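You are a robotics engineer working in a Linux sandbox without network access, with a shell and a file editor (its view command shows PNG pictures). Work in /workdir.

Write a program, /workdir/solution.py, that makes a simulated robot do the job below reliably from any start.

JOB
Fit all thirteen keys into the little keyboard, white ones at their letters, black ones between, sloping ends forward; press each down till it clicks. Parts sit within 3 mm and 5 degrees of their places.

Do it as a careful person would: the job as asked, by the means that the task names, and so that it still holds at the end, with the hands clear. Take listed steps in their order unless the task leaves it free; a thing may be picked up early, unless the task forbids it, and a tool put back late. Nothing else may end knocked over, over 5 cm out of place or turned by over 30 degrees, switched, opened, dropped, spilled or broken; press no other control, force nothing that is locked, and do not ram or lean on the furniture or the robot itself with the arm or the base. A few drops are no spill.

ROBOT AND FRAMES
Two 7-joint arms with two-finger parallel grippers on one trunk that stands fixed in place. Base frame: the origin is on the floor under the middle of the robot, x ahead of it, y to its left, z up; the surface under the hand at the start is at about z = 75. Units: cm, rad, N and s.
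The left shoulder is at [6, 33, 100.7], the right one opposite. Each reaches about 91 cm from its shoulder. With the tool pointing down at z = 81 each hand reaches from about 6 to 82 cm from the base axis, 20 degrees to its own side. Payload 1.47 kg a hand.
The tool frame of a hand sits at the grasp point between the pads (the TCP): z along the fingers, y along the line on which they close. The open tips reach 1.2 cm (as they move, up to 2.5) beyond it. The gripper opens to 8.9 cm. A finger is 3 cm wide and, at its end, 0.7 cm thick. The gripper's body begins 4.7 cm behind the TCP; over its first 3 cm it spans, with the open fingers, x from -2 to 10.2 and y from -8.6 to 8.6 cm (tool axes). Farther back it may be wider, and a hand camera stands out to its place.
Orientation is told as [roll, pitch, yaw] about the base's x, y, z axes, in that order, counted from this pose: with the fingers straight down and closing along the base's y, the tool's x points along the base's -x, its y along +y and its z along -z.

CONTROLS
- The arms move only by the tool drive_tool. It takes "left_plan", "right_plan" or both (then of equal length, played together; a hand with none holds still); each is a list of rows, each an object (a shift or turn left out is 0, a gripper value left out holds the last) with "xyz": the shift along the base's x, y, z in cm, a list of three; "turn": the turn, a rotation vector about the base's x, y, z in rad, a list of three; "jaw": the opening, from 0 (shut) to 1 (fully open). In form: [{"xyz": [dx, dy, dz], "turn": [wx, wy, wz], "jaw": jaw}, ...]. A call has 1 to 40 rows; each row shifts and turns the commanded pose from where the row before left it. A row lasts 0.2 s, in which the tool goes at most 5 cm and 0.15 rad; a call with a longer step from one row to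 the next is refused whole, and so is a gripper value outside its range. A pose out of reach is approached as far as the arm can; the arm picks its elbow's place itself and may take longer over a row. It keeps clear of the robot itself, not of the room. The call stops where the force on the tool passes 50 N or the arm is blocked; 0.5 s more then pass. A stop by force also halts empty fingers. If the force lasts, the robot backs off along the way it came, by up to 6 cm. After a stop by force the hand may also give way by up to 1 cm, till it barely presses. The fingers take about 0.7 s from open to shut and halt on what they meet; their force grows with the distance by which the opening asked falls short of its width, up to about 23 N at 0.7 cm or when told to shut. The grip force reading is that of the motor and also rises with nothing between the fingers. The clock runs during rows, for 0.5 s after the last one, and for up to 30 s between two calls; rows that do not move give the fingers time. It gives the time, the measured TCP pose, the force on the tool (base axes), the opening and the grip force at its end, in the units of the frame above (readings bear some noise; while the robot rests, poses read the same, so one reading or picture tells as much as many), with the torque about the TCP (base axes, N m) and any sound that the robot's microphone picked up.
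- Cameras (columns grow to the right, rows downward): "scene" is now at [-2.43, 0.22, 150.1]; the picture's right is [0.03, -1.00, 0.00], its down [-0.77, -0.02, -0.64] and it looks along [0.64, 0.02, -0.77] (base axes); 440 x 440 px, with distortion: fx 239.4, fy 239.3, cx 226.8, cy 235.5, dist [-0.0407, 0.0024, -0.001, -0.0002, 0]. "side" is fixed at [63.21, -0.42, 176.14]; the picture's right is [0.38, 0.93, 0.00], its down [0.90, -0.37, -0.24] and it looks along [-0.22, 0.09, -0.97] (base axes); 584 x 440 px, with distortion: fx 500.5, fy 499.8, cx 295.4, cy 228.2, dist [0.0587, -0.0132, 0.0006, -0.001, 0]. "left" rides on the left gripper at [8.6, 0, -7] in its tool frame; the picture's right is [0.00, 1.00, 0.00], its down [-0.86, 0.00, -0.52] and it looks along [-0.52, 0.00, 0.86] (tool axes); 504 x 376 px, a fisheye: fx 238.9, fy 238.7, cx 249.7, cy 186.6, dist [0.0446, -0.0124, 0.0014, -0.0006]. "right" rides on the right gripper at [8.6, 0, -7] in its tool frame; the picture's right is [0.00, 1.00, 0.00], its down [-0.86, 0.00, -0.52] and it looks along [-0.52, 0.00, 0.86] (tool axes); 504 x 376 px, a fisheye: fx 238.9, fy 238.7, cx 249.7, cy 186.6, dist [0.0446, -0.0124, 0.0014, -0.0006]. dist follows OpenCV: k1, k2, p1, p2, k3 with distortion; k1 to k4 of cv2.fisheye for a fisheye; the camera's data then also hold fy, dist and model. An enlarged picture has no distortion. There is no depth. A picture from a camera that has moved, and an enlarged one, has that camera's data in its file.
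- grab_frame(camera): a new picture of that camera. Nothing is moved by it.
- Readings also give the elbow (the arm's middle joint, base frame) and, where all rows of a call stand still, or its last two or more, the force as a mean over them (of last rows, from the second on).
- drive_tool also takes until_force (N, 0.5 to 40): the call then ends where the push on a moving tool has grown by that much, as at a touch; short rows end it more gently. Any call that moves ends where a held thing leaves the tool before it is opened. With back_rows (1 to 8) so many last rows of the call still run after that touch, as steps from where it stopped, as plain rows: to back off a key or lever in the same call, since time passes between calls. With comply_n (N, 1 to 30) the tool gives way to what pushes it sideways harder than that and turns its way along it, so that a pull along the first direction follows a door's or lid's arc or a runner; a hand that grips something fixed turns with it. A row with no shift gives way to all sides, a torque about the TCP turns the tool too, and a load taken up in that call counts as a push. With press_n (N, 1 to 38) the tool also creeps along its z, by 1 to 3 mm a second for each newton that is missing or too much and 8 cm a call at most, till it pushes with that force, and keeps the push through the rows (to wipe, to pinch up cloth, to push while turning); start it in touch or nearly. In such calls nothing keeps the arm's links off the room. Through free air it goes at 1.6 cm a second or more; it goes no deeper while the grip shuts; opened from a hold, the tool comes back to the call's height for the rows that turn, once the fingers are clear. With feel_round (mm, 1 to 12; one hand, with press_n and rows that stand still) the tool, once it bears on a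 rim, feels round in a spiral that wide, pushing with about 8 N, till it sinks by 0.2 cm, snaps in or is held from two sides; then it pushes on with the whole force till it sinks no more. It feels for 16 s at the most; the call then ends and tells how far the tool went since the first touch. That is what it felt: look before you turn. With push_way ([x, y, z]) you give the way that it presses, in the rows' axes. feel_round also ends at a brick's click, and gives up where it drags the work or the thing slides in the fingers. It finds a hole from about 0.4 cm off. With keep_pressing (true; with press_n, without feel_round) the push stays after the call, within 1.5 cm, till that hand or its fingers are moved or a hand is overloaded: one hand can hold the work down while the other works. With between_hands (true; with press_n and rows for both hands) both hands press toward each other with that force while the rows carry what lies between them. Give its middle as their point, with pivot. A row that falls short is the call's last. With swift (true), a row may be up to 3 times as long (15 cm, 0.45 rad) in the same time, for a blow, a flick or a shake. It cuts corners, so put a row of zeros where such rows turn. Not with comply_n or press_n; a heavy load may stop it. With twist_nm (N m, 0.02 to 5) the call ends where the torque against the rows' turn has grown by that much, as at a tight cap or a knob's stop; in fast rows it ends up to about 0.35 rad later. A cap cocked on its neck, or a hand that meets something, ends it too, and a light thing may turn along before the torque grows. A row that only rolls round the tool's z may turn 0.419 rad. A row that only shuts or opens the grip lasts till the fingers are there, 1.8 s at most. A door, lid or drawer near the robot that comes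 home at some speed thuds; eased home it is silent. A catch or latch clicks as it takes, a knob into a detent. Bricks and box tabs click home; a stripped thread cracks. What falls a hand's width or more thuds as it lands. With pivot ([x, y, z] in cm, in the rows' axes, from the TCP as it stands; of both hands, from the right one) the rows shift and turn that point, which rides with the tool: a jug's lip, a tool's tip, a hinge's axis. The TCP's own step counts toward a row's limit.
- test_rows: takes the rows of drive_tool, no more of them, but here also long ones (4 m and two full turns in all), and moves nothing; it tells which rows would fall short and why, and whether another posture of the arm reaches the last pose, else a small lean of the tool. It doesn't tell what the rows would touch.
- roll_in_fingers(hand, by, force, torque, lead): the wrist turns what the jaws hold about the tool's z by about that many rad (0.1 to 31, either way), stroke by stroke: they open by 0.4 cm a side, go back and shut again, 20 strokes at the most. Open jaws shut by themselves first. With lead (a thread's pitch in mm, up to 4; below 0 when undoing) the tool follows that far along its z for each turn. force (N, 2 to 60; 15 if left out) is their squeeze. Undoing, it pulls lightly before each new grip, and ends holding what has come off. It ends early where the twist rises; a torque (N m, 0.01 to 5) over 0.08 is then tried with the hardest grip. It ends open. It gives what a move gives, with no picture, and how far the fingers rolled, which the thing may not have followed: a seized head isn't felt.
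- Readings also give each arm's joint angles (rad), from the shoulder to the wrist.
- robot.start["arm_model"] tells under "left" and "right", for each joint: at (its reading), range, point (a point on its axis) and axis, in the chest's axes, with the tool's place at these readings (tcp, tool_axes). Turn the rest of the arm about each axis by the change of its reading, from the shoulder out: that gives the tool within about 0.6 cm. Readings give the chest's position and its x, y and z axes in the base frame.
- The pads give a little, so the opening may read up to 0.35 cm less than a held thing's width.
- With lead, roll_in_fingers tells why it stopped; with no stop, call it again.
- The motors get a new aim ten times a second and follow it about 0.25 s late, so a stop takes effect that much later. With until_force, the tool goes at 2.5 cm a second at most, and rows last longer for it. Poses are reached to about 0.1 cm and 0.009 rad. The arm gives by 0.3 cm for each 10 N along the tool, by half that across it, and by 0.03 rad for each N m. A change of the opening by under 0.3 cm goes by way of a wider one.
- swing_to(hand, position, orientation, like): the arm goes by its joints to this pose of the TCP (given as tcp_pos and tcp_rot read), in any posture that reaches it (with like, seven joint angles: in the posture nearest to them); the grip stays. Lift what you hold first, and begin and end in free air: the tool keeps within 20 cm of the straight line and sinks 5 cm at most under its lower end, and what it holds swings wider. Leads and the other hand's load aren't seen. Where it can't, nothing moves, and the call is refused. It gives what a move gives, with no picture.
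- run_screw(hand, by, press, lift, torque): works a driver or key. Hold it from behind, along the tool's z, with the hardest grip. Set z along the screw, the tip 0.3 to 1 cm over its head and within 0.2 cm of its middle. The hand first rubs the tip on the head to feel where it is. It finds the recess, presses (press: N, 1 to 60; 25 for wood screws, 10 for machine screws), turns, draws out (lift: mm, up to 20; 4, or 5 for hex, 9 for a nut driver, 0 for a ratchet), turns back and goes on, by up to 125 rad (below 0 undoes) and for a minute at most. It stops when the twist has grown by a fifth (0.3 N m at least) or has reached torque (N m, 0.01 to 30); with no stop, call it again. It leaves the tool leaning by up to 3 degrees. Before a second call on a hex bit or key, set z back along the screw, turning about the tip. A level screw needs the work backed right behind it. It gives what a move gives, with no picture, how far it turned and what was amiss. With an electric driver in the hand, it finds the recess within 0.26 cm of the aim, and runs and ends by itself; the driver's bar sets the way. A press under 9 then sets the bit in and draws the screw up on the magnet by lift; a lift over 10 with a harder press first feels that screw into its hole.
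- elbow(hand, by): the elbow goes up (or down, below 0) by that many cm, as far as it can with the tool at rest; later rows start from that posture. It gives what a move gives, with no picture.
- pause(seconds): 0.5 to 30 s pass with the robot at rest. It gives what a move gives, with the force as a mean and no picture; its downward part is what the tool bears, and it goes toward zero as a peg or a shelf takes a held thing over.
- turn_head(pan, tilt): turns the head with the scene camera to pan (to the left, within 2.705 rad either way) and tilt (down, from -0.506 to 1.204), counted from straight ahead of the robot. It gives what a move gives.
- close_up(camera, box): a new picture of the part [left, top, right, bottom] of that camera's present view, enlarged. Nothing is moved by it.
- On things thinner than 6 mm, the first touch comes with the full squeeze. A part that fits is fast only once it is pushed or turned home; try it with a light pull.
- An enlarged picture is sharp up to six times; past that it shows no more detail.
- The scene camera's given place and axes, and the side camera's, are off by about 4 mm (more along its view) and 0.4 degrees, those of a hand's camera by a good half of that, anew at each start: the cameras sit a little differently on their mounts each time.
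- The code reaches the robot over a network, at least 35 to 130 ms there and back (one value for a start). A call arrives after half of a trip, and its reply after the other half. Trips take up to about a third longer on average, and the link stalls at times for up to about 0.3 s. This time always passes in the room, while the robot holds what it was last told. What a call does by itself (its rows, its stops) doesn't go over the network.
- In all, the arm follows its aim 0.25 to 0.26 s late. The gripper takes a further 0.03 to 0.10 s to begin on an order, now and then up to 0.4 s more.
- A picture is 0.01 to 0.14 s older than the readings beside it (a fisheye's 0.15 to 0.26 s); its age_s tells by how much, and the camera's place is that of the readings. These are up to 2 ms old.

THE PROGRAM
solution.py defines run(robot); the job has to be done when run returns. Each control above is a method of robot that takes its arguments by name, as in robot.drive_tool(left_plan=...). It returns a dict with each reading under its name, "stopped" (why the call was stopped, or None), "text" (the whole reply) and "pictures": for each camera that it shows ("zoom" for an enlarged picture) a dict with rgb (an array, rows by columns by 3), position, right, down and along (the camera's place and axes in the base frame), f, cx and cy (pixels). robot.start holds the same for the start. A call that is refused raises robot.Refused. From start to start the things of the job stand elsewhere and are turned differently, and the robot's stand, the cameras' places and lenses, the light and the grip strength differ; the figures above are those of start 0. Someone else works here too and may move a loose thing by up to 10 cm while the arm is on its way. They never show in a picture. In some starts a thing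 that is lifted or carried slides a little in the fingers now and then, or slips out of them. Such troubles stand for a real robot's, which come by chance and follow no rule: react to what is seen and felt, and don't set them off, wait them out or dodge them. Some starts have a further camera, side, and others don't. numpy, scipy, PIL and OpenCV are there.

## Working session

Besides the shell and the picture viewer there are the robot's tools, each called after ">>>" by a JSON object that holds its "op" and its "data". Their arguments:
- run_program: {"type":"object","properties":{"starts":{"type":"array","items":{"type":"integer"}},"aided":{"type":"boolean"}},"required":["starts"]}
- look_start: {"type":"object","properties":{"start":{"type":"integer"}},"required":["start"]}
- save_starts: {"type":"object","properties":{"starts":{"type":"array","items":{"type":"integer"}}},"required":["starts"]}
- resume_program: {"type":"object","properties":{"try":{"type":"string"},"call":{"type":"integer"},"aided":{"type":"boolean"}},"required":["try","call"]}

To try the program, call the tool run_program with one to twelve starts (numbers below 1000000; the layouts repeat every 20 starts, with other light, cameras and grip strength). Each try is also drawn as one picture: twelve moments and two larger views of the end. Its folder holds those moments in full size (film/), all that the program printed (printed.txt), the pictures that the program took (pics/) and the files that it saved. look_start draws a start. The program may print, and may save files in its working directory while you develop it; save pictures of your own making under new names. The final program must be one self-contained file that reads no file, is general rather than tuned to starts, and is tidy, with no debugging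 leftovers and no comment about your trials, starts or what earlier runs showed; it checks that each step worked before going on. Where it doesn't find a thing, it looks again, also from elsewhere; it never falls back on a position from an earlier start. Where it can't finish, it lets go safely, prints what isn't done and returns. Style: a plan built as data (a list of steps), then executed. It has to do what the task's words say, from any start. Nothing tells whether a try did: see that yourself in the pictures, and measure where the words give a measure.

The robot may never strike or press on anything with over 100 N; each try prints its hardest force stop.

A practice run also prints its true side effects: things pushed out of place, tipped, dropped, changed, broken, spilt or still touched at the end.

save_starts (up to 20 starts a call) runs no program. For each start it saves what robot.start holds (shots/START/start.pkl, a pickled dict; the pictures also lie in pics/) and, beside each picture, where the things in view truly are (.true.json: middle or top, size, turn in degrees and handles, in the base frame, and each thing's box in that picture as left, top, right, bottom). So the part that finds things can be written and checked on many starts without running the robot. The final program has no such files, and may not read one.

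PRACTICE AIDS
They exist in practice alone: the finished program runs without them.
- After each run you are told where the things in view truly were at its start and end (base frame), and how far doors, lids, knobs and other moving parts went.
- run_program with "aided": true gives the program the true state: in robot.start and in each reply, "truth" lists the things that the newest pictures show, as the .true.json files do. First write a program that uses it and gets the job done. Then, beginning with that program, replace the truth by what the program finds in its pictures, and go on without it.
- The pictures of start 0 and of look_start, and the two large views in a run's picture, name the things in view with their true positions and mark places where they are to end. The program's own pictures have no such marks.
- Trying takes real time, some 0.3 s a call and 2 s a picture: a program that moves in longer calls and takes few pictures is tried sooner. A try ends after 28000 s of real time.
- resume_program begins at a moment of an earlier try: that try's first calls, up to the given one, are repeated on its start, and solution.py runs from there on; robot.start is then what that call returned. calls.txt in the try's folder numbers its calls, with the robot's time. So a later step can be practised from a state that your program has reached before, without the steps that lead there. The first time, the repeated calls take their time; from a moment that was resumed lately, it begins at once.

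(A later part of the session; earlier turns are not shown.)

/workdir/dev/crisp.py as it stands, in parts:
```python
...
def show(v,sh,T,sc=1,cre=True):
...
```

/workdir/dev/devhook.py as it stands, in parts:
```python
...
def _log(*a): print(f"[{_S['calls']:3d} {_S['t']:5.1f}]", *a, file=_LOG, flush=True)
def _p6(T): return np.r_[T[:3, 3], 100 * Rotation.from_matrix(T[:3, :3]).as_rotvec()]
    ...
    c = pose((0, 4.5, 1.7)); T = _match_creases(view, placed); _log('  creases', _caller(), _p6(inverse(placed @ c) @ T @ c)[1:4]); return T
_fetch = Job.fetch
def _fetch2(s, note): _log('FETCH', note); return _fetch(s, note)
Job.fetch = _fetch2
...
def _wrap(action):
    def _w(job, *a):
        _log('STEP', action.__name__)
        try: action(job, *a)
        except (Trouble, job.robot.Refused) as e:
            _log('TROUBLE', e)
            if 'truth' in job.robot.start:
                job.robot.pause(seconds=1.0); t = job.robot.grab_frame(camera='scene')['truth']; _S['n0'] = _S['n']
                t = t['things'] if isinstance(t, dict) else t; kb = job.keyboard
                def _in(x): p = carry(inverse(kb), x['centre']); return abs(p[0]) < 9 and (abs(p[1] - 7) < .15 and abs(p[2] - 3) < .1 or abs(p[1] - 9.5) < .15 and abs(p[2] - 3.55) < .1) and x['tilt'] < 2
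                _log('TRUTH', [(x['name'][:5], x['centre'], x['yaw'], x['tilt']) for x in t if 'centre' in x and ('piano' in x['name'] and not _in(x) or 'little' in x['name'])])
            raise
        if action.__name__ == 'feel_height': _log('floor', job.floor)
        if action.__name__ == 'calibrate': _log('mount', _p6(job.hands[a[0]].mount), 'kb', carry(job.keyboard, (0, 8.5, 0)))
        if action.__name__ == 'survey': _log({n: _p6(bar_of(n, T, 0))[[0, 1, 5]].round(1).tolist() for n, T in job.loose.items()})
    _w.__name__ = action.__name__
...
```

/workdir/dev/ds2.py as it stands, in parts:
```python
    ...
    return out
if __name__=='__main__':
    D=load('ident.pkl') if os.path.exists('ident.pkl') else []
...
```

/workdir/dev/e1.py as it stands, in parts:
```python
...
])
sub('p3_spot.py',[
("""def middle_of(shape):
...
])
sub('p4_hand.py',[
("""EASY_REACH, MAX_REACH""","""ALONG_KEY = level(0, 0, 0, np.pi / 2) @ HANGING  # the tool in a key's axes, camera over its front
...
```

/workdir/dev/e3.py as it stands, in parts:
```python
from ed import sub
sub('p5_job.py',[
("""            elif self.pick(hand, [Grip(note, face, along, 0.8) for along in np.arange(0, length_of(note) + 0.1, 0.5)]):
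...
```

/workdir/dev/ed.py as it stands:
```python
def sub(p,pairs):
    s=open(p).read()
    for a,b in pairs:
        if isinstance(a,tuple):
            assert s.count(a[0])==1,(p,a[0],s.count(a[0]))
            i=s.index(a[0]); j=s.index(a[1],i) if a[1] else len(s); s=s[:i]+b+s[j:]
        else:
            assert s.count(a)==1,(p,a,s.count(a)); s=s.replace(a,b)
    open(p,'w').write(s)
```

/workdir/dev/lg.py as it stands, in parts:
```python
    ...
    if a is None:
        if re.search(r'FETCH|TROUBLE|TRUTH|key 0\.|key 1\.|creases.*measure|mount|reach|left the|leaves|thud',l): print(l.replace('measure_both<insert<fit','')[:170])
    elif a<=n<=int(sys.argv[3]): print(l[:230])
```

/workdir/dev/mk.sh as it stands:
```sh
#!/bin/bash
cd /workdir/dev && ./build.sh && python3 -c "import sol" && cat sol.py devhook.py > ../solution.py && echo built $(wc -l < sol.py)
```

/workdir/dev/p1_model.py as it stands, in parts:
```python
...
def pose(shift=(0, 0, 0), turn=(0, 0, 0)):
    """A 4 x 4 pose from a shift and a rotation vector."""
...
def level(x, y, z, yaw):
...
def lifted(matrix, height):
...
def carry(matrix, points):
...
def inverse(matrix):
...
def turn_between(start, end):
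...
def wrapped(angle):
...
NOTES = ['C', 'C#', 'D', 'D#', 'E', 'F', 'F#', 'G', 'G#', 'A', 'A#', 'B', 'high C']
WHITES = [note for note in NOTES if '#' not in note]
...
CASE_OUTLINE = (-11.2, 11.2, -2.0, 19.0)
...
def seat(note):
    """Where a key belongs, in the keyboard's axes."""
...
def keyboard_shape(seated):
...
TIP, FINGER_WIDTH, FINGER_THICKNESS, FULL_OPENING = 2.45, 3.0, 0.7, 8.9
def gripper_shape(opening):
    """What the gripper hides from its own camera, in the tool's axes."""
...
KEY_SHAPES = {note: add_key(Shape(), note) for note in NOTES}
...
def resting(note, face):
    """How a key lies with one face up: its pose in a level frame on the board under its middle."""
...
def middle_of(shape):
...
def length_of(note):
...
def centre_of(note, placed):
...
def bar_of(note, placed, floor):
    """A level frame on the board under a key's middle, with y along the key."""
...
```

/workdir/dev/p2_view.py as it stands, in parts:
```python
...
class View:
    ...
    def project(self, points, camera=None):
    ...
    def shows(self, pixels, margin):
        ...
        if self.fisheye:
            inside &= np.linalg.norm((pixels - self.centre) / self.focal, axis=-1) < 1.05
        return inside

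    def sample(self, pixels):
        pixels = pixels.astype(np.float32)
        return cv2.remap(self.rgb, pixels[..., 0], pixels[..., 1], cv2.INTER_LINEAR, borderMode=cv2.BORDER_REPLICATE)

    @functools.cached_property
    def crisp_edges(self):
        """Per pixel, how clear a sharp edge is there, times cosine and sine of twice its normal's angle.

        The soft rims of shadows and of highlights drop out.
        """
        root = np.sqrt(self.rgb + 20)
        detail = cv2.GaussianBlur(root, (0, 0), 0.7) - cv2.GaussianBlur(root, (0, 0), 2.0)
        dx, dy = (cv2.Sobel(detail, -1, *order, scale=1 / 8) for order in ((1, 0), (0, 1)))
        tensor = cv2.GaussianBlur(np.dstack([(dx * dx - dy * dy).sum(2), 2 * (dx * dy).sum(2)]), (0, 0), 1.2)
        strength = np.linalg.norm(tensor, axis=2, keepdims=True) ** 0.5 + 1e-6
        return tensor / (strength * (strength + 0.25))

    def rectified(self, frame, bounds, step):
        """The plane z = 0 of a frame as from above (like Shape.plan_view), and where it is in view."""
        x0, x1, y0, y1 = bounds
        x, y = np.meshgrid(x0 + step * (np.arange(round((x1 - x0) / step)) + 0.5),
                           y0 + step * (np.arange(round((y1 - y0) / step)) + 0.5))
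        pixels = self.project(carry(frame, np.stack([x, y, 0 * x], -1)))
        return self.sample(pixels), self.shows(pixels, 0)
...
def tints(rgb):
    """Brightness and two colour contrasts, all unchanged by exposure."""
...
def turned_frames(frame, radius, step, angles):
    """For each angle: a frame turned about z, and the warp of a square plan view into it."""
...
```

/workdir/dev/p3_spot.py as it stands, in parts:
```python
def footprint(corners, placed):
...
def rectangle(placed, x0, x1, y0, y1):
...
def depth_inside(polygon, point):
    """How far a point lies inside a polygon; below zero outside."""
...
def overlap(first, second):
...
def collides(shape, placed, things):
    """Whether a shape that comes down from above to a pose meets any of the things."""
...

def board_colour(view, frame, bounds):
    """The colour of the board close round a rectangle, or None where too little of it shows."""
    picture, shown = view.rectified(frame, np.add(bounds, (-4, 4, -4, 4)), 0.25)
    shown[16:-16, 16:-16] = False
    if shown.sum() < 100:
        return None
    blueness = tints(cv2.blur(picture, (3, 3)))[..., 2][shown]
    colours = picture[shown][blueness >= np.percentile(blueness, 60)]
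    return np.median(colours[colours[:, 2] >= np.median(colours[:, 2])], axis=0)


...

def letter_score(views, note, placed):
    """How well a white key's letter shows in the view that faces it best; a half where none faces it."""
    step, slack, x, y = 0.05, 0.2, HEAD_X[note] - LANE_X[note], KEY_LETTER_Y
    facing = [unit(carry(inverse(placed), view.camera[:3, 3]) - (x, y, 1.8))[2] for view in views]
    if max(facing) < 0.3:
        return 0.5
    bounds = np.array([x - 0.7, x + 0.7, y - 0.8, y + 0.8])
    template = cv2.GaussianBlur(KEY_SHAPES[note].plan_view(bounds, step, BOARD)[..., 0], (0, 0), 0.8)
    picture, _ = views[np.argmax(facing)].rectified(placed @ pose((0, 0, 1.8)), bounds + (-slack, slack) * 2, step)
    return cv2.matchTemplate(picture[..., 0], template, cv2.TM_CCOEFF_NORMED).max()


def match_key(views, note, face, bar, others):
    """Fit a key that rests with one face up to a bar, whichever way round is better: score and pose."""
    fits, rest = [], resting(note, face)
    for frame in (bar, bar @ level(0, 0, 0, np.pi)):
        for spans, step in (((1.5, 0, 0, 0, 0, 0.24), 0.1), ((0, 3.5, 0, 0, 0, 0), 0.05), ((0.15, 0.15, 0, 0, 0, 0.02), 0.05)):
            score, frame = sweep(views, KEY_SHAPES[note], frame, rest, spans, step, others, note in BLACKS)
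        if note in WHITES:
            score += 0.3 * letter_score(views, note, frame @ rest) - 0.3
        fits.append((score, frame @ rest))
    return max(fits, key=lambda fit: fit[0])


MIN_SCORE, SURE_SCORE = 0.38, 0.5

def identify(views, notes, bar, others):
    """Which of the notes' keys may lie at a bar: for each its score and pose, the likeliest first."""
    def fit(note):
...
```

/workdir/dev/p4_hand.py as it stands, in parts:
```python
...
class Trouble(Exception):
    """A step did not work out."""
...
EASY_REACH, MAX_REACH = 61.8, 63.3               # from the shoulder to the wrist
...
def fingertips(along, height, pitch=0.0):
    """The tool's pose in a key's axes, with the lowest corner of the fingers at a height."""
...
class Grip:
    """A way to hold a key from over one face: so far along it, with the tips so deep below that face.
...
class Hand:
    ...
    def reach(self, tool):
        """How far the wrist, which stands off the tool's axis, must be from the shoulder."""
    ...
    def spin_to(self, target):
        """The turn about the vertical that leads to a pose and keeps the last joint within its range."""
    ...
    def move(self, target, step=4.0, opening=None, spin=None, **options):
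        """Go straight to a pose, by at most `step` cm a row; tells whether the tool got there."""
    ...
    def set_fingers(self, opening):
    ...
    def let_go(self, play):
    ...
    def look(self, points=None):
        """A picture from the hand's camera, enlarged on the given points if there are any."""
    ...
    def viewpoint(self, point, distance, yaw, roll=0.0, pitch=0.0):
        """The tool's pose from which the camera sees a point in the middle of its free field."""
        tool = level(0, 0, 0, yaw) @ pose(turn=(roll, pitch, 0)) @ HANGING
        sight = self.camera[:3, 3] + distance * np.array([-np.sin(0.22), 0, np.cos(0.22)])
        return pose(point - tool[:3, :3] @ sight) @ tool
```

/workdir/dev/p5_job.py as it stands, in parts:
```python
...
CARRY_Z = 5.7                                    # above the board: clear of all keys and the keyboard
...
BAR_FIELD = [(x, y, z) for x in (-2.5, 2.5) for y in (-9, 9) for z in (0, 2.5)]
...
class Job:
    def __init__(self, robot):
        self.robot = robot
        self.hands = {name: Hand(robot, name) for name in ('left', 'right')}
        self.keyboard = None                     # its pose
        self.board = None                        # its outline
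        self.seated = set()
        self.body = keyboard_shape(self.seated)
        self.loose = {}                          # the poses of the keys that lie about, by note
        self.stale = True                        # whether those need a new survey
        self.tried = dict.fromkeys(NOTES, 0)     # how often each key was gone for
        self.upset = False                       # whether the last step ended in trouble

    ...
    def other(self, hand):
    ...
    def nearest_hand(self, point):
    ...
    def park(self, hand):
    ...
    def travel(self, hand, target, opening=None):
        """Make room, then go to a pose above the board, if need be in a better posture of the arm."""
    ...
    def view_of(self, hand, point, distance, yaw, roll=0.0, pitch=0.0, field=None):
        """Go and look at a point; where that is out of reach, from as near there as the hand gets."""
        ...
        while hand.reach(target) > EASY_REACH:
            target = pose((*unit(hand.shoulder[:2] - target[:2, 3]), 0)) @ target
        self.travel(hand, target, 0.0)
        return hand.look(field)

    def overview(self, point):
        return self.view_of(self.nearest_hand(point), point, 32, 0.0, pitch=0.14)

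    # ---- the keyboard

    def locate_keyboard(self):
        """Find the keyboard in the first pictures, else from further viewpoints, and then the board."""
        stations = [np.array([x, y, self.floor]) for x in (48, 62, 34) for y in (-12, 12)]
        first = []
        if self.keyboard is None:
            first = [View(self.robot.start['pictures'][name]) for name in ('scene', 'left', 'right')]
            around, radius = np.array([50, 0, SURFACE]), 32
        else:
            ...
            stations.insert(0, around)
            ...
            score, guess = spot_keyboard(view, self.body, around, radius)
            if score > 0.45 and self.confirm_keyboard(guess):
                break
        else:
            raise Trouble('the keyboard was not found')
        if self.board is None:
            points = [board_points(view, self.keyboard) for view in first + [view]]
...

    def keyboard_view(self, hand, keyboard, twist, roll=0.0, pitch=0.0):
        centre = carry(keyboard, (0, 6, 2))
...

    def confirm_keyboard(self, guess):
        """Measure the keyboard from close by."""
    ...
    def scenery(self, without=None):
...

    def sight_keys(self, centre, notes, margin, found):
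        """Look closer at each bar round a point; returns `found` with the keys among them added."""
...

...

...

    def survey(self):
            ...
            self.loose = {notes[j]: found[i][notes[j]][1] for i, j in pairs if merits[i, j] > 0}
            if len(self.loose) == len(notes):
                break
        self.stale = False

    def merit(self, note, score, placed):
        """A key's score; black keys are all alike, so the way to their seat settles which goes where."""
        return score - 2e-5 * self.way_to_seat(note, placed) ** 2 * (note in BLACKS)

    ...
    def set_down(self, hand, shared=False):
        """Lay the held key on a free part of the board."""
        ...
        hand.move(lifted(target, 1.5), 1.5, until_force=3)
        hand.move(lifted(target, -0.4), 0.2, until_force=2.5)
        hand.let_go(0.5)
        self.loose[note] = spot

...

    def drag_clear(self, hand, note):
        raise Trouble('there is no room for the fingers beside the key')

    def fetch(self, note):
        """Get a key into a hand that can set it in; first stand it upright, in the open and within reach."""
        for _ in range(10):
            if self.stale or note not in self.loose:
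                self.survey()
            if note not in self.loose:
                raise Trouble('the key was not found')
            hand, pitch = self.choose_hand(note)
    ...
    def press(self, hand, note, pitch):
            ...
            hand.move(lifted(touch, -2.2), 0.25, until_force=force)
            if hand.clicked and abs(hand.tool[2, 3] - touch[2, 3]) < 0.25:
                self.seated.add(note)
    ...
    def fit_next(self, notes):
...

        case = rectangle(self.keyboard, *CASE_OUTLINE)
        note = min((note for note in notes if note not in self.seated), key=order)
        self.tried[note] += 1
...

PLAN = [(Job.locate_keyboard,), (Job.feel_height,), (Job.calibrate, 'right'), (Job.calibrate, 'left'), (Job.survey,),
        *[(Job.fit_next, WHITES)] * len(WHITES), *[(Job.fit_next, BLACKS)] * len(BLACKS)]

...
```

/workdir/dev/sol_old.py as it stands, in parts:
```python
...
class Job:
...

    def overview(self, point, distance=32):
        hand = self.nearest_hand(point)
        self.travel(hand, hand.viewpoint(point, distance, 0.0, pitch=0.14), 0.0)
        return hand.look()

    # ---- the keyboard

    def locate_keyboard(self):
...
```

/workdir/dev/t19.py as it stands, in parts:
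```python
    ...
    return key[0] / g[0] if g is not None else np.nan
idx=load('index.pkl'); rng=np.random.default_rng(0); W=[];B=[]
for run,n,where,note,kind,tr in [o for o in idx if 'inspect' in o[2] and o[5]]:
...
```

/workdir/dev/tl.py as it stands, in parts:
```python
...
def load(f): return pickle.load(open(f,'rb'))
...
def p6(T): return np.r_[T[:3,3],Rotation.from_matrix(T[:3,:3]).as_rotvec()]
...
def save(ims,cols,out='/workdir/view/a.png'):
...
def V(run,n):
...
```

```bash
cd /workdir/dev; cat > e4.py <<'EOF'
from ed import sub
sub('p2_view.py',[
("""    @functools.cached_property
    def crisp_edges(self):""",'''    @functools.cached_property
    def ground(self):
        """The colour of the board: that of the bluest tenth of the picture."""
        colours = cv2.blur(self.rgb, (3, 3))[::2, ::2]
        blueness = tints(colours)[..., 2]
        return np.median(colours[blueness >= np.percentile(blueness, 90)], axis=0)

    def tints_over_board(self, colours):
        return (tints(colours) - tints(self.ground[None, None])).transpose(2, 0, 1)

    @functools.cached_property
    def crisp_edges(self):'''),
])
sub('p3_spot.py',[
(("def board_colour(view","def letter_score"),'''def height_under(area, things, floor):
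    """The height of the highest thing that reaches into an area."""
    return max([floor] + [carry(at, block)[:, 2].max() for thing, at in things for block in thing.blocks
                          if overlap(footprint(block, at), area)])


def board_points(view, frame):
    """Points of the board-coloured area that reaches near the middle of a frame."""
    step, radius = 0.5, 60
    picture, shown = view.rectified(frame, (-radius, radius, -radius, radius), step)
    light, *hues = np.abs(view.tints_over_board(picture))
    labels, _ = ndimage.label(ndimage.binary_opening(shown & (light < 0.6) & (np.hypot(*hues) < 0.25), np.ones((3, 3))))
    near = slice(int((radius - 16) / step), int((radius + 16) / step))
    rows, columns = np.nonzero((labels > 0) & np.isin(labels, labels[near, near]))
    return carry(frame, np.c_[(columns + 0.5) * step - radius, (rows + 0.5) * step - radius, 0 * rows])[:, :2]


def spot_bars(view, frame, radius, known):
    """Colourless bars in the plane of a frame that the known things do not explain, the clearest first.

    Each is its clearness and a level frame with y along it.
    """
    step, eye = 0.25, carry(inverse(frame), view.camera[:3, 3])
    picture, shown = view.rectified(frame, (-radius, radius, -radius, radius), step)
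    picture = cv2.GaussianBlur(picture, (0, 0), 0.8)
    warmth = np.log(picture[..., 0] + 12) - np.log(picture[..., 2] + 12)
    value = np.clip(np.minimum(warmth, 0.42 - warmth), -0.4, 0.1)
    expected = np.zeros(shown.shape, np.uint8)   # 1 where dark, 2 where light
    blocks = [(carry(inverse(frame) @ placed, block), colour) for shape, placed in known + view.clutter
              for block, colour in zip(shape.blocks, shape.colours)]
    for corners, colour in sorted(blocks, key=lambda block: block[0][:, 2].max()):
        if corners[:, 2].max() < eye[2] - 1:
            seen_at = eye[:2] + (corners[:, :2] - eye[:2]) * eye[2] / (eye[2] - corners[:, 2:])
            outline = cv2.convexHull(np.round((seen_at + radius) / step - 0.5).astype(np.int32))
            cv2.fillConvexPoly(expected, outline, 1 + int(colour.min() > 100))
    light = picture.min(2) / view.ground[0]
    explained = (~shown | ndimage.binary_dilation(expected == 1) & (light < 1.5)
                 | ndimage.binary_dilation(expected == 2) & (light > 0.8))
    value[explained] = np.log(view.ground[0] + 12) - np.log(view.ground[2] + 12)
    angles = np.radians(np.arange(0, 180, 3))
    scores = []
    for _, warp in turned_frames(frame, radius, step, angles):
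        core = cv2.GaussianBlur(cv2.warpAffine(value, warp, value.shape, borderMode=cv2.BORDER_REPLICATE), (0, 0), 1.3)
        flanks = [np.min([np.roll(core, side * gap, 1) for gap in (6, 8, 10, 13)], 0) for side in (1, -1)]
        bar = cv2.blur(np.sqrt(np.maximum(core - np.maximum(*flanks), 0)), (1, 37))
        scores.append(cv2.warpAffine(bar, warp, value.shape, flags=cv2.INTER_LINEAR | cv2.WARP_INVERSE_MAP))
    best, which = np.max(scores, 0), np.argmax(scores, 0)
    rows, columns = np.nonzero((best == ndimage.maximum_filter(best, 9)) & (best > 0.3))
    return [(best[row, column], frame @ level((column + 0.5) * step - radius, (row + 0.5) * step - radius, 0,
                                              angles[which[row, column]]))
            for row, column in sorted(zip(rows, columns), key=lambda at: -best[at])]


def has_colour(view, note, placed):
    """Whether the middle line of a key at a pose is coloured like that key, and not like the board or wood."""
    line = middle_of(KEY_SHAPES[note]) * np.linspace((1, 0.1, 1), (1, 1.9, 1), 30) * (0, 1, 1)
    light, red, blue = np.median(view.tints_over_board(view.sample(view.project(carry(placed, line))[None])), (1, 2))
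    return blue < -0.12 and red < 1.0 and (light > -0.25 if note in WHITES else light < 0.55)


'''),
("""        fits.append((score, frame @ rest))
""","""        fits.append((score * has_colour(views[0], note, frame @ rest), frame @ rest))
"""),
("MIN_SCORE, SURE_SCORE = 0.38, 0.5","MIN_SCORE, SURE_SCORE = 0.34, 0.42"),
])
sub('p5_job.py',[
(("    def overview(self, point):","    # ---- the keyboard"),'''    def overview(self, point, distance=32):
        """A view straight down on a point; the camera turns to the far side where that is hard to reach."""
        hand = self.nearest_hand(point)
        far = hand.reach(hand.viewpoint(point, distance, 0.0, pitch=SIGHT)) > EASY_REACH - 2
        return self.view_of(hand, point, distance, np.pi * far, pitch=SIGHT)

'''),
('''from further viewpoints, and then the board."""''','''from further viewpoints."""'''),
(("""            if score > 0.45 and self.confirm_keyboard(guess):""","    def keyboard_view"),'''            if score > 0.45 and self.confirm_keyboard(guess):
                return
        raise Trouble('the keyboard was not found')

'''),
("""        self.board = None                        # its outline
""","""        self.board = np.zeros((0, 1, 2), np.float32)    # its outline, as far as it was seen
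"""),
(("    def sight_keys(","    def merit("),'''    def extend_board(self, view, centre):
        points = [self.board[:, 0], rectangle(self.keyboard, *CASE_OUTLINE), board_points(view, pose(centre))]
        self.board = cv2.convexHull(np.vstack(points).astype(np.float32))

    def locate_board(self):
        centre = carry(self.keyboard, (0, 8.5, 0))
        self.park(self.other(self.nearest_hand(centre)))
        self.extend_board(self.overview(centre), centre)

    def bars_in(self, view, centre, height, known, margin):
        """The unexplained bars at a height round a point, on the board or within a margin of it."""
        return [(clearness, lifted(bar, -height)) for clearness, bar in spot_bars(view, lifted(pose(centre), height), 28, known)
                if depth_inside(self.board, bar[:2, 3]) > -margin]

    def sight_keys(self, centre, notes, margin, found):
        """Look closer at each bar round a point; returns `found` with the keys among them added."""
        def likeliest(fits):
            note, (score, placed) = next(iter(fits.items()))
            return score, KEY_SHAPES[note], placed

        view, tried = self.overview(centre), [rectangle(self.keyboard, *CASE_OUTLINE)]
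        self.extend_board(view, centre)
        self.views.append((view, centre))
        while True:
            known = [(self.body, self.keyboard)] + [fit[1:] for fit in map(likeliest, found) if fit[0] > SURE_SCORE]
            bar = next((bar for _, bar in self.bars_in(view, centre, 1.7, known, margin)
                        if all(depth_inside(area, bar[:2, 3]) < 0 for area in tried)), None)
            if bar is None:
                break
            tried.append(rectangle(bar, -1.5, 1.5, -5, 5))
            fits = identify([self.nearest_hand(centre).look(carry(bar, BAR_FIELD))], notes, bar, known)
            found = found + [fits] * bool(fits)
        kept, areas = [], tried[:1]
        for fits in sorted(found, key=lambda fits: -likeliest(fits)[0]):
            _, shape, placed = likeliest(fits)
            blocks = [footprint(block, placed) for block in shape.blocks]
            if sum(overlap(block, area) for block in blocks for area in areas) < 1.2:
                kept.append(fits)
                areas += blocks
        return kept

    def survey(self):
        """Find and name all the keys that lie flat on the board."""
        notes = [note for note in NOTES if note not in self.seated]
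        rounds = [(0, [(0.53, 0.25), (0.53, 0.75)]), (3, [(0.7, 0.9), (0.7, 0.5), (0.7, 0.1)]),
                  (12, [(0.2, 0.1), (0.2, 0.5), (0.2, 0.9)])]
        found, self.views = [], []
        for margin, stations in rounds:
            for station in stations:
                low, high = self.board.min(0)[0], self.board.max(0)[0]
                found = self.sight_keys(np.r_[low + (high - low) * station, self.floor], notes, margin, found)
            merits = np.array([[self.merit(note, *fits[note]) if note in fits else 0 for note in notes] for fits in found])
            pairs = zip(*linear_sum_assignment(merits.reshape(-1, len(notes)), maximize=True))
            self.loose = {notes[j]: found[i][notes[j]][1] for i, j in pairs if merits[i, j] > 0}
            if len(self.loose) == len(notes) or self.salvage(margin):
                break
        else:
            self.stale = False
        self.stale = self.stale and len(self.loose) < len(notes)

'''),
("""        self.stale = True                        # whether those need a new survey
""","""        self.stale = True                        # whether those need a new survey
        self.views = []                          # those of the last survey, each with its middle
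"""),
("""        hand.move(lifted(target, -0.4), 0.2, until_force=2.5)
        hand.let_go(0.5)
""","""        hand.move(lifted(target, self.floor + TIP - target[2, 3]), 0.2, until_force=2.5)
        hand.let_go(0.5)
"""),
(("    def drag_clear(","    def fetch("),'''    def touch(self, hand, bar, things):
        """Feel with the shut fingertips for something at a bar that stands above the known things."""
        below = height_under(rectangle(bar, -0.8, 0.8, -1.7, 1.7), things, self.floor)
        tips = min((bar @ level(0, 0, 0, yaw) @ fingertips(0, 0) for yaw in (0, np.pi)), key=lambda tips: abs(hand.spin_to(tips)))
        self.travel(hand, lifted(tips, 9), 0.0)
        hand.move(lifted(tips, min(below - self.floor + 4.5, 8)), 0.4, until_force=2.5)
        return not any(hand.move(lifted(tips, below - self.floor + 0.4), 0.15, until_force=2) for _ in range(2))

    def drag(self, hand, bar, length, things):
        """Slide the key under the fingertips toward more open board."""
        def crowding(shift):
            room, track = (rectangle(bar @ pose((*shift, 0)), -half, half, -length / 2, length / 2) for half in (3, 0.4))
            return (sum(overlap(room, area) + 10 * overlap(track, area) for area in areas)
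                    - 2 * overlap(room, self.board) + 0.1 * np.hypot(*shift))

        areas = [footprint(shape.corners, placed) for shape, placed in things]
        shift = min([(2.5, 0), (-2.5, 0), (0, 5), (0, -5)], key=crowding)
        hand.move(pose(bar[:3, :2] @ shift) @ hand.aim, 0.25, press_n=4)
        self.stale = True

    def drag_clear(self, hand, note):
        """Make room beside a key that lies too close to something to be gripped."""
        bar, things = bar_of(note, self.loose[note], self.floor), self.scenery(note)
        top = height_under(rectangle(bar, -1.2, 1.2, -1, 1), [(KEY_SHAPES[note], self.loose[note])], self.floor)
        for along, aside in itertools.product((0, 2, -2, 3.5, -3.5), (0, 0.4, -0.4)):
            spot = bar @ pose((aside, along, 0))
            if not collides(gripper_shape(0.2), spot @ fingertips(0, top - self.floor - 0.1), things) \\
                    and self.touch(hand, spot, things):
                return self.drag(hand, bar, length_of(note), things)
        raise Trouble('there is no room for the fingers beside the key')

    def grab(self, hand, bar):
        """Grip what the fingertips have just touched; tells whether something like a key came up with them."""
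        touched, things = hand.tool, self.scenery()
        top = touched[2, 3] - TIP
        for opening in (4.2, 3.2, 2.2):
            half = opening / 2 + FINGER_THICKNESS
            depth = min(top - 0.1 - height_under(rectangle(bar, -half, half, -1.6, 1.6), things, self.floor), 1.0)
            if depth > 0.45:
                break
        else:
            return False
        hand.move(lifted(touched, 1.0), 1.0)
        hand.set_fingers(opening)
        any(hand.move(lifted(touched, -depth), 0.2, until_force=3) for _ in range(2))
        if hand.tool[2, 3] < touched[2, 3] - 0.35:
            hand.set_fingers(0)
            if 0.8 < hand.opening < 3.3 and hand.move(lifted(hand.aim, 1.2), 0.2, until_force=5) and hand.opening > 0.8:
                hand.grip = Grip(WHITES[-1], 0, 7, 1.0)
                hand.hold = inverse(hand.tool) @ lifted(hand.tool @ inverse(hand.grip.tool), self.floor + 2.0 + TIP - hand.tool[2, 3])
                return True
            hand.let_go(0.4)
        return False

    def salvage(self, margin):
        """Look for a key that lies on or against something, and move it to the open board; tells whether one was."""
        bars = sorted((bar for view, centre in self.views for bar in self.bars_in(view, centre, 3, self.scenery(), margin + 2)),
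                      key=lambda bar: -bar[0])
        tried = []
        for clearness, bar in bars:
            if clearness < (0.45 if margin == 0 else 0.35) or len(tried) == 4:
                break
            if any(depth_inside(area, bar[:2, 3]) > 0 for area in tried):
                continue
            tried.append(rectangle(bar, -2, 2, -6, 6))
            for _ in range(2):
                point = lifted(bar, 3)[:3, 3]
                near = [lifted(seen, -3) for _, seen in spot_bars(self.overview(point, 22), pose(point), 12, self.scenery())
                        if depth_inside(tried[-1], seen[:2, 3]) > -1]
                if not near or np.linalg.norm((bar - near[0])[:2, 3]) < 2:
                    break
                bar = near[0]
            if near and self.retrieve(self.nearest_hand(point), near[0]):
                return True
        return False

    def retrieve(self, hand, bar):
        """Take a key at a bar by feel and lay it down, else drag it; tells whether anything is there."""
        felt = None
        for along in (0, 2.5, -2.5):
            spot = bar @ pose((0, along, 0))
            if self.touch(hand, spot, self.scenery()):
                felt = felt if felt is not None else spot
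                if self.grab(hand, spot):
                    self.set_down(hand)
                    return True
        if felt is not None and self.touch(hand, felt, self.scenery()):
            self.drag(hand, bar, 12, self.scenery())
        return felt is not None

'''),
("""            if self.stale or note not in self.loose:
                self.survey()
            if note not in self.loose:
""","""            if self.stale or note not in self.loose:
                self.take_stock()
            if note not in self.loose:
"""),
("    def merit(",'''    def take_stock(self):
        """Survey the board, and again each time that a key had to be moved for it."""
        for _ in range(5):
            if self.survey():
                break
        self.stale = False

    def merit('''),
('''        """Find and name all the keys that lie flat on the board."""''','''        """Find and name the loose keys; tells whether that is settled, or a stray one was moved instead."""'''),
("""            if len(self.loose) == len(notes) or self.salvage(margin):
                break
        else:
            self.stale = False
        self.stale = self.stale and len(self.loose) < len(notes)
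""","""            if len(self.loose) == len(notes):
                break
            if self.salvage(margin):
                return False
        return True
"""),
("(Job.calibrate, 'left'), (Job.survey,),\n        *","(Job.calibrate, 'left'),\n        (Job.locate_board,), (Job.take_stock,), *"),
("""        case = rectangle(self.keyboard, *CASE_OUTLINE)
        note = min(""","""        if self.stale:
            self.take_stock()
        case = rectangle(self.keyboard, *CASE_OUTLINE)
        note = min("""),
("""            if hand.clicked and abs(hand.tool[2, 3] - touch[2, 3]) < 0.25:""","""            if abs(hand.tool[2, 3] - touch[2, 3]) < 0.25 and (hand.clicked or force == 22):"""),
])
sub('p4_hand.py',[
("np.array([-np.sin(0.22), 0, np.cos(0.22)])","np.array([-np.sin(SIGHT), 0, np.cos(SIGHT)])"),
("STILL = ","SIGHT = 0.22                                     # from the tool's z to the middle of the camera's free field\nSTILL = "),
])
sub('devhook.py',[
("_fetch = Job.fetch\n",'''def _truth(job):
    if 'truth' not in job.robot.start: return []
    t = job.robot._r.grab_frame(camera='scene')['truth']; t = t['things'] if isinstance(t, dict) else t; kb = job.keyboard
    def _in(x): p = carry(inverse(kb), x['centre']); return abs(p[0]) < 9 and (abs(p[1] - 7) < .15 and abs(p[2] - 3) < .1 or abs(p[1] - 9.5) < .15 and abs(p[2] - 3.55) < .1) and x['tilt'] < 2
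    return [x for x in t if 'centre' in x and 'piano' in x['name'] and not _in(x)]
def _odd(job):
    return [(x['name'][:5], carry(inverse(job.keyboard), x['centre']).round(1).tolist(), x['yaw'], x['tilt']) for x in _truth(job) if x['tilt'] > 1 or x['foot_top_z'][0] > job.floor + 0.3]
def _logged(name, show):
    f = getattr(Job, name)
    def _w(job, *a):
        _log('>' + name.upper(), *show(job, *a)); r = f(job, *a); _log('<' + name.upper(), r if isinstance(r, (bool, np.bool_)) else ''); return r
    setattr(Job, name, _w)
_logged('retrieve', lambda j, h, bar: (_p6(bar)[[0, 1, 5]], [(x['name'][:5], carry(inverse(bar), x['centre']).round(1).tolist(), round(float(wrapped(2 * (np.radians(x['yaw']) - _p6(bar)[5] / 100)) / 2), 2), x['tilt']) for x in _truth(j) if np.linalg.norm(x['centre'][:2] - bar[:2, 3]) < 6]))
_logged('salvage', lambda j, m: (m, [n for n in NOTES if n not in j.seated and n not in j.loose]))
_logged('turn_over', lambda j, h, n, f: (n, f))
for _n in ('touch', 'grab', 'drag', 'drag_clear'): _logged(_n, lambda *a: ())
_fetch = Job.fetch
'''),
(("            if 'truth' in job.robot.start:\n                job.robot.pause","            raise\n"),"            if 'truth' in job.robot.start and job.keyboard is not None: job.robot.pause(seconds=1.0); _log('TRUTH', _odd(job))\n"),
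("if action.__name__ == 'survey'","if action.__name__ == 'take_stock'"),
])
EOF
python3 e4.py; sed -i "s/FETCH|TROUBLE|TRUTH/FETCH|TROUBLE|TRUTH|[<>][A-Z]{4}|DROP/" lg.py
cat > scr2.py <<'EOF'

_insert = Job.insert; _D = {'rng': None, 'done': set()}
def _insert2(job, hand):
    if _D['rng'] is None: _D['rng'] = np.random.default_rng(int(abs(job.keyboard[0, 3]) * 1e5))
    rng, note = _D['rng'], hand.grip.note
    if note in _D['done'] or rng.random() > 0.45: _D['done'].add(note); return _insert(job, hand)
    _D['done'].add(note); now = bar_of(note, hand.tool @ hand.hold, job.floor); goal = bar_of(note, job.keyboard @ seat(note), job.floor)
    u = rng.random(); near = [n for n in job.loose if np.linalg.norm(centre_of(n, job.loose[n]) - hand.shoulder) < 65]
    p = carry(inverse(job.keyboard), now[:3, 3]); side = np.sign(p[0]); yaw = _p6(now)[5] / 100
    if u < 0.2 and near:
        o = str(rng.choice(near)); bar = bar_of(o, job.loose[o], job.floor) @ level(*rng.uniform(-2, 2, 2), 0, rng.normal(0, 0.5)); kind = 'on key'
    elif u < 0.4:
        bar = job.keyboard @ level(side * rng.uniform(11.5, 12.5), np.clip(p[1], 3, 13), 0, rng.normal(0, 0.05)); kind = 'beside'
    else:
        bar = job.keyboard @ level(side * rng.uniform(3, 14), rng.uniform(2, 15), 0, rng.normal(0, 0.6)); kind = 'on keyboard'
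    bar = min((bar, bar @ level(0, 0, 0, np.pi)), key=lambda b: np.linalg.norm(turn_between(now, b)))
    target = lifted(bar @ resting(note, 0), CARRY_Z) @ inverse(hand.hold)
    if hand.reach(target) > EASY_REACH: return _insert(job, hand)
    job.travel(hand, target); _log('DROP', note, kind, carry(inverse(job.keyboard), bar[:3, 3])[:2])
    hand.let_go(0.3)
    raise Trouble('dropped')
Job.insert = _insert2
EOF
./mk.sh; cat > t21.py <<'EOF'
from tl import *
ims=[]
for run,n in [('011_start60',8),('011_start60',25),('011_start59',8),('011_start59',15)]:
    v,d=V(run,n); kb=d['keyboard']; c=carry(d['tool'],(8.6-32*np.sin(.22),0,-7+32*np.cos(.22))); c[2]=kb[2,3]
    t0=time.time(); b=spot_bars(v,lifted(pose(c),1.7),28,[(keyboard_shape(d['seated']),kb)]); P=board_points(v,pose(c))
    print(d['where'],v.ground,P.min(0),P.max(0),round(time.time()-t0,2),[(round(float(s),2),*p6(x)[[0,1]].round().tolist()) for s,x in b][:14])
EOF
python3 t21.py
```

```text
built 1422
look<view_of<overview [57.333 65.889 77.889] [ 34.777 -39.844] [63.777 18.656] 0.16 [(0.59, 44.0, -29.0), (0.56, 42.0, -24.0), (0.55, 45.0, -19.0), (0.54, 58.0, -14.0), (0.54, 42.0, -14.0), (0.54, 58.0, -19.0), (0.53, 58.0, -24.0), (0.48, 63.0, 8.0), (0.48, 44.0, -39.0), (0.48, 42.0, -39.0), (0.48, 47.0, -39.0), (0.47, 63.0, -0.0), (0.45, 35.0, -34.0), (0.45, 63.0, -34.0)]
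look<view_of<overview [65.611 76.444 91.056] [ 34.712 -11.448] [63.712 46.052] 0.14 [(0.61, 45.0, 19.0), (0.61, 45.0, 24.0), (0.61, 46.0, 29.0), (0.61, 47.0, 35.0), (0.56, 58.0, 30.0), (0.55, 59.0, 20.0), (0.52, 35.0, 8.0), (0.52, 63.0, 2.0), (0.52, 63.0, -1.0), (0.52, 56.0, 45.0), (0.51, 35.0, 39.0), (0.5, 64.0, 11.0), (0.49, 63.0, 40.0), (0.49, 63.0, 36.0)]
look<view_of<overview [52.556 62.278 75.667] [ 39.626 -44.77 ] [68.626 13.73 ] 0.13 [(0.63, 51.0, -34.0), (0.61, 47.0, -22.0), (0.61, 51.0, 14.0), (0.61, 51.0, 19.0), (0.61, 48.0, -18.0), (0.6, 51.0, -18.0), (0.59, 50.0, -28.0), (0.58, 64.0, -30.0), (0.58, 64.0, -25.0), (0.56, 64.0, -20.0), (0.54, 64.0, 16.0), (0.54, 40.0, -24.0), (0.53, 40.0, -28.0), (0.52, 69.0, -32.0)]
look<view_of<overview [55.333 65.    79.667] [ 39.708 -13.591] [68.708 40.909] 0.13 [(0.7, 79.0, 53.0), (0.7, 81.0, 54.0), (0.69, 82.0, 53.0), (0.67, 71.0, 54.0), (0.63, 50.0, 14.0), (0.62, 50.0, 19.0), (0.62, 50.0, 25.0), (0.62, 47.0, 24.0), (0.62, 47.0, 20.0), (0.62, 47.0, 33.0), (0.58, 40.0, 3.0), (0.58, 40.0, -2.0), (0.56, 63.0, 25.0), (0.55, 64.0, 15.0)]
```

```bash
cd /workdir/dev; cat > e5.py <<'EOF'
from ed import sub
sub('p2_view.py',[("that of the bluest tenth of the picture","a lit one from the bluest part of the picture"),
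("np.median(colours[blueness >= np.percentile(blueness, 90)], axis=0)","np.percentile(colours[blueness >= np.percentile(blueness, 85)], 80, axis=0)")])
sub('p3_spot.py',[("""    picture = cv2.GaussianBlur(picture, (0, 0), 0.8)
    warmth""","""    picture = cv2.medianBlur(picture, 3)
    warmth"""),
("""    angles = np.radians(np.arange(0, 180, 3))
""","""    value = ndimage.grey_opening(value, (3, 3))
    angles = np.radians(np.arange(0, 180, 3))
""")])
EOF
python3 e5.py; ./mk.sh; python3 t21.py; cat > t15.py <<'EOF'
from tl import *
idx=load('index.pkl'); S=[]; ims=[]; F=[];E=[]
for run,n,where,note,kind,tr in [o for o in idx if o[2]=='look<overview<survey' and o[5]][::2]:
    v,d=V(run,n); kb=d['keyboard']; c=carry(d['tool'],(8.6-32*np.sin(.22),0,-7+32*np.cos(.22))); c[2]=kb[2,3]
    kbp=rectangle(kb,*CASE_OUTLINE)
    new=[(s,b) for s,b in spot_bars(v,lifted(pose(c),1.7),28,[(keyboard_shape(d['seated']),kb)]) if depth_inside(d['board'],b[:2,3])>-1]
    def err(b,t):
        T=level(*t['centre'],np.radians(t['yaw'])); e=carry(inverse(T),b[:3,3]); a=wrapped(2*(np.arctan2(b[1,0],b[0,0])-np.radians(t['yaw'])))/2
        return np.abs([e[0],e[1],a])
    hit=lambda b,t,L=3.5:(err(b,t)<(1.5,L,0.25)).all()
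    loose=[t for t in tr if depth_inside(kbp,t['centre'])<0]; miss=False
    for t in loose:
        if np.abs(np.subtract(t['centre'][:2],c[:2])).max()>16 or not v.shows(v.project(np.array(t['centre'])),20): continue
        w='long' in t['name']; s=max([s for s,b in new if hit(b,t)]+[0]); S.append((w,s>0,s)); E+=[(w,*err(b,t)) for s,b in new if hit(b,t)][:1]
        if s<0.35: print(run,n,t['name'][:5],t['centre'],t['tilt'],round(s,2)); miss=True
    f_new=[(round(float(s),2),*p6(b)[:2].round()) for s,b in new if not any(np.linalg.norm(b[:2,3]-t['centre'][:2])<8 for t in tr if t in loose)]; F+=[f[0] for f in f_new]
    if f_new and f_new[0][0]>0.45: print('false',run,n,np.array(f_new[:3]).ravel())
    S.append((2,0,len(f_new)))
S=np.array(S,float); print(np.percentile(F,[50,90,100])); E=np.array(E)
for k in (1,0,2): print(k,(S[:,0]==k).sum(),S[S[:,0]==k,1].mean(),np.percentile(S[S[:,0]==k,2],[0,5,50,100]))
for k in (1,0): print(np.percentile(E[E[:,0]==k,1:],[50,95,100],axis=0).T.ravel())
EOF
python3 t15.py | tail -40
```

```text
built 1423
look<view_of<overview [62.    70.444 82.222] [ 34.777 -39.844] [63.777 18.656] 0.14 [(0.59, 44.0, -29.0), (0.57, 42.0, -24.0), (0.56, 44.0, -18.0), (0.55, 58.0, -14.0), (0.55, 42.0, -14.0), (0.54, 58.0, -19.0), (0.54, 58.0, -24.0), (0.42, 51.0, -19.0), (0.37, 52.0, -24.0), (0.36, 65.0, -41.0), (0.34, 63.0, 9.0), (0.34, 63.0, 7.0), (0.33, 55.0, -10.0), (0.32, 37.0, -4.0)]
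look<view_of<overview [ 74.889  86.778 102.333] [ 34.712 -11.448] [63.712 46.052] 0.13 [(0.61, 46.0, 29.0), (0.61, 45.0, 19.0), (0.61, 47.0, 35.0), (0.61, 45.0, 24.0), (0.61, 42.0, 24.0), (0.56, 59.0, 30.0), (0.56, 59.0, 20.0), (0.44, 63.0, -3.0), (0.42, 58.0, 45.0), (0.41, 63.0, 40.0), (0.39, 35.0, 10.0), (0.37, 51.0, 19.0), (0.35, 64.0, 10.0), (0.35, 35.0, -1.0)]
look<view_of<overview [59.222 69.444 83.889] [ 39.626 -44.77 ] [68.626 13.73 ] 0.13 [(0.63, 51.0, -34.0), (0.62, 47.0, -22.0), (0.62, 51.0, 14.0), (0.61, 47.0, -18.0), (0.61, 51.0, 19.0), (0.61, 50.0, -28.0), (0.59, 64.0, -30.0), (0.58, 64.0, -25.0), (0.57, 64.0, -20.0), (0.55, 64.0, 16.0), (0.53, 42.0, 21.0), (0.5, 69.0, -32.0), (0.46, 40.0, -24.0), (0.46, 40.0, -27.0)]
look<view_of<overview [60.444 71.    86.778] [ 39.708 -13.591] [68.708 40.909] 0.13 [(0.7, 79.0, 53.0), (0.7, 81.0, 54.0), (0.69, 82.0, 53.0), (0.67, 71.0, 54.0), (0.63, 50.0, 14.0), (0.63, 50.0, 20.0), (0.63, 47.0, 20.0), (0.62, 47.0, 25.0), (0.62, 49.0, 25.0), (0.62, 47.0, 33.0), (0.57, 64.0, 15.0), (0.57, 63.0, 25.0), (0.49, 39.0, 4.0), (0.48, 39.0, 2.0)]
008_start25 36 short [68.5, -24.5, 77.2] 0 0.34
false 008_start25 38 [  0.47  70.     8.     0.41  45.    31.     0.38  43.   -11.  ]
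false 008_start26 29 [  0.52  56.     0.     0.42  56.    -3.     0.38  53.   -15.  ]
false 008_start26 35 [  0.52  56.    -0.     0.43  56.    -3.     0.38  54.   -16.  ]
008_start31 24 long  [34.9, 13.2, 76.8] 90 0
008_start31 26 long  [34.9, 13.2, 76.8] 90 0
008_start31 38 long  [34.9, 13.2, 76.8] 90 0
008_start31 40 long  [34.9, 13.2, 76.8] 90 0
008_start31 49 long  [34.9, 13.2, 76.8] 90 0
008_start31 51 long  [34.9, 13.2, 76.8] 90 0
false 008_start37 65 [ 0.57 46.    7.    0.56 46.    4.    0.53 58.    1.  ]
false 008_start37 71 [ 0.56 46.    7.    0.52 58.    1.    0.52 44.   17.  ]
false 008_start39 43 [ 0.57 50.    2.    0.56 60.    6.    0.47 55.    5.  ]
false 008_start39 45 [  0.48  62.   -10.     0.47  58.    -4.     0.45  58.    -7.  ]
false 008_start39 47 [ 0.5  58.    8.    0.39 67.   -9.    0.34 64.    6.  ]
false 008_start39 58 [ 0.46 58.    2.    0.45 58.   -5.    0.44 58.   -0.  ]
false 008_start39 60 [ 0.58 50.    2.    0.56 60.    6.    0.47 54.    5.  ]
false 008_start39 64 [  0.5   57.     8.     0.4   66.    -9.     0.33  54.   -15.  ]
false 008_start39 90 [ 0.57 50.    2.    0.56 60.    6.    0.45 54.    5.  ]
008_start39 92 short [63.5, -24.5, 77.2] 0 0.33
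false 008_start39 94 [ 0.5  59.    8.    0.43 65.   -8.    0.34 64.    6.  ]
false 010_start40 8 [  0.48  34.   -33.     0.41  64.     5.     0.41  64.    10.  ]
[0.35 0.47 0.58]
1 135 0.9555555555555556 [0.    0.445 0.55  0.646]
0 129 1.0 [0.327 0.396 0.517 0.588]
2 73 0.0 [ 0.  0.  1. 13.]
[0.274 0.82  1.058 1.672 2.322 2.747 0.035 0.052 0.157]
[0.162 0.471 0.799 0.145 0.497 0.864 0.017 0.07  0.087]
```

```bash
cd /workdir/dev; cat > vb.py <<'EOF'
from tl import *
import inspect as I
src=I.getsource(spot_bars).replace("    angles = np","    return picture, value\n    angles = np",1); exec(src.replace('def spot_bars','def dbg'))
def panel(run,n,z=1.7,dist=32,R=28,known=None,sc=1.6):
    v,d=V(run,n); kb=d['keyboard']; c=carry(d['tool'],(8.6-dist*np.sin(.22),0,-7+dist*np.cos(.22))); c[2]=kb[2,3]
    kn=[(keyboard_shape(d['seated']),kb)]+[(KEY_SHAPES[k],T) for k,T in d['loose'].items()]*bool(known)
    fr=lifted(pose(c),z); p,val=dbg(v,fr,R,kn); b=spot_bars(v,fr,R,kn)
    a=cv2.resize((255*(p/255)**.6).astype(np.uint8),None,fx=sc,fy=sc); g=cv2.resize(np.repeat(((val+.45)*440).clip(0,255).astype(np.uint8)[...,None],3,2),None,fx=sc,fy=sc)
    for s,x in b[:4]:
        e=((carry(inverse(fr)@x,[(0,-4.5,0),(0,4.5,0)])[:,:2]+R)*4*sc).astype(int); cv2.line(g,tuple(e[0]),tuple(e[1]),(255,0,0),1); cv2.putText(g,f'{s:.2f}',tuple(e[0]),0,.4,(255,255,0))
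    return [a,g]
if __name__=='__main__':
    save(panel('008_start31',24)+panel('008_start31',26)+panel('008_start26',29)+panel('008_start37',65),4)
EOF
python3 vb.py
```

```text
(no output)
```

View /workdir/view/a.png

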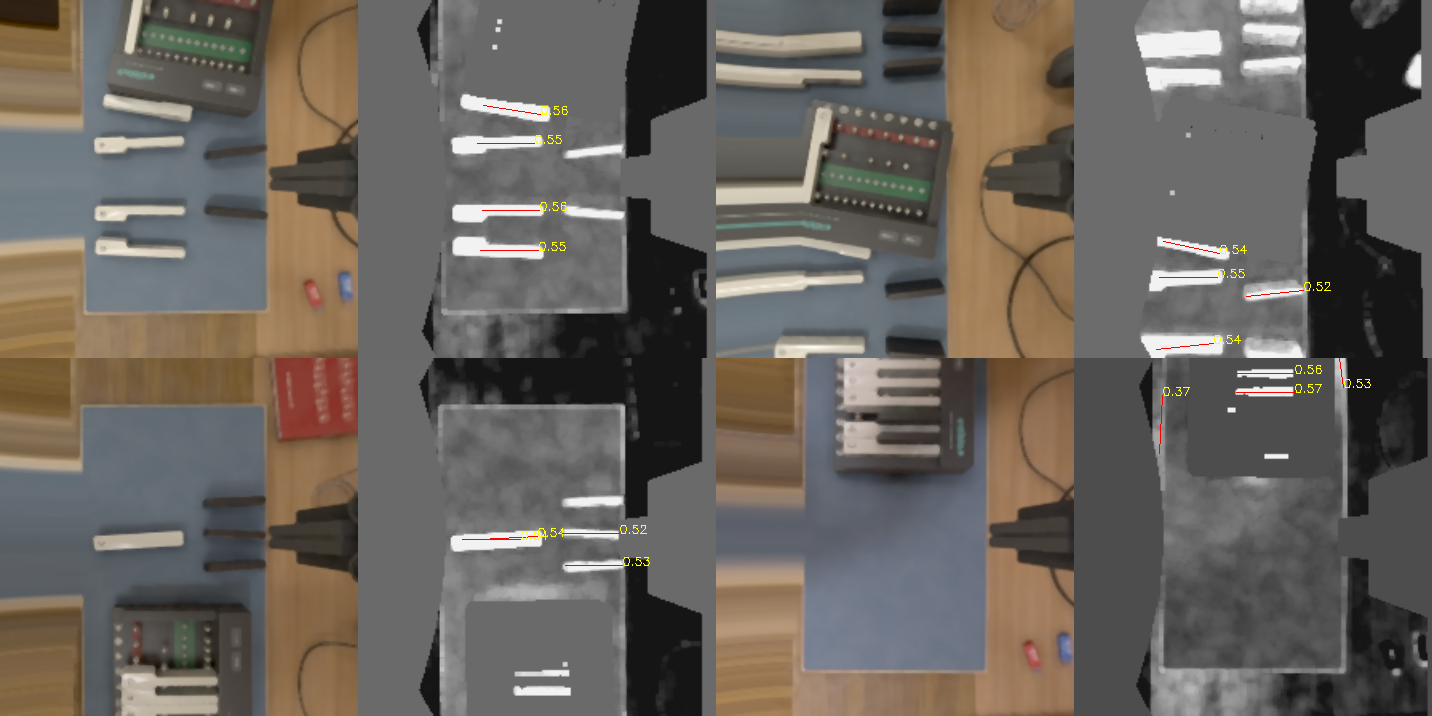

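```bash
cd /workdir/dev; cat > e6.py <<'EOF'
from ed import sub
sub('p3_spot.py',[(("    expected = np.zeros(shown.shape","    value = ndimage.grey_opening"),'''    dark, light = (ndimage.binary_dilation(mask) for mask in expected_tones(view, frame, radius, step, known))
    brightness = picture.min(2) / view.ground[0]
    value[~shown | dark & (brightness < 1.5) | light & (brightness > 0.8)] = np.log((view.ground[0] + 12) / (view.ground[2] + 12))
'''),
("""    step, eye = 0.25, carry(inverse(frame), view.camera[:3, 3])
    picture, shown = view.rectified(frame""","""    step = 0.25
    picture, shown = view.rectified(frame"""),
("def spot_bars(",'''def expected_tones(view, frame, radius, step, known):
    """Where in a square plan view the known things may look dark, and where light."""
    eye, layers = carry(inverse(frame), view.camera[:3, 3]), []
    for shape, placed in known + view.clutter:
        for block, colour in zip(shape.blocks, shape.colours):
            corners = carry(inverse(frame) @ placed, block)
            corners, light = corners[np.argsort(corners[:, 2])], int(colour.min() > 100)
            layers += [(corners[-1, 2], corners, (1, light))] + [(corners[-1, 2] + 0.1, corners[-4:], (0, 1))] * light
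    tones = np.zeros((round(2 * radius / step),) * 2 + (2,), np.uint8)
    for height, corners, tone in sorted(layers, key=lambda layer: layer[0]):
        if height < eye[2] - 1:
            seen_at = eye[:2] + (corners[:, :2] - eye[:2]) * eye[2] / (eye[2] - corners[:, 2:])
            cv2.fillConvexPoly(tones, cv2.convexHull(np.round((seen_at + radius) / step - 0.5).astype(np.int32)), tone)
    return tones.transpose(2, 0, 1)


def spot_bars(''')])
EOF
python3 e6.py; ./mk.sh; python3 t15.py | grep -v start39 | grep -v start31 | tail; cat scr2.py >> ../solution.py
```

```text
built 1430
false 008_start25 38 [  0.47  70.     8.     0.41  45.    31.     0.38  43.   -11.  ]
false 008_start37 65 [ 0.53 58.    1.    0.37 30.   12.    0.35 30.   45.  ]
false 008_start37 71 [ 0.52 58.    1.    0.38 30.   12.    0.34 29.    4.  ]
false 010_start40 8 [  0.48  34.   -33.     0.41  64.     5.     0.41  64.    10.  ]
[0.34 0.45 0.58]
1 135 0.9555555555555556 [0.    0.445 0.55  0.646]
0 129 1.0 [0.327 0.396 0.517 0.588]
2 73 0.0 [ 0.  0.  1. 11.]
[0.274 0.82  1.058 1.672 2.322 2.747 0.035 0.052 0.157]
[0.162 0.471 0.799 0.145 0.497 0.864 0.017 0.07  0.087]
```

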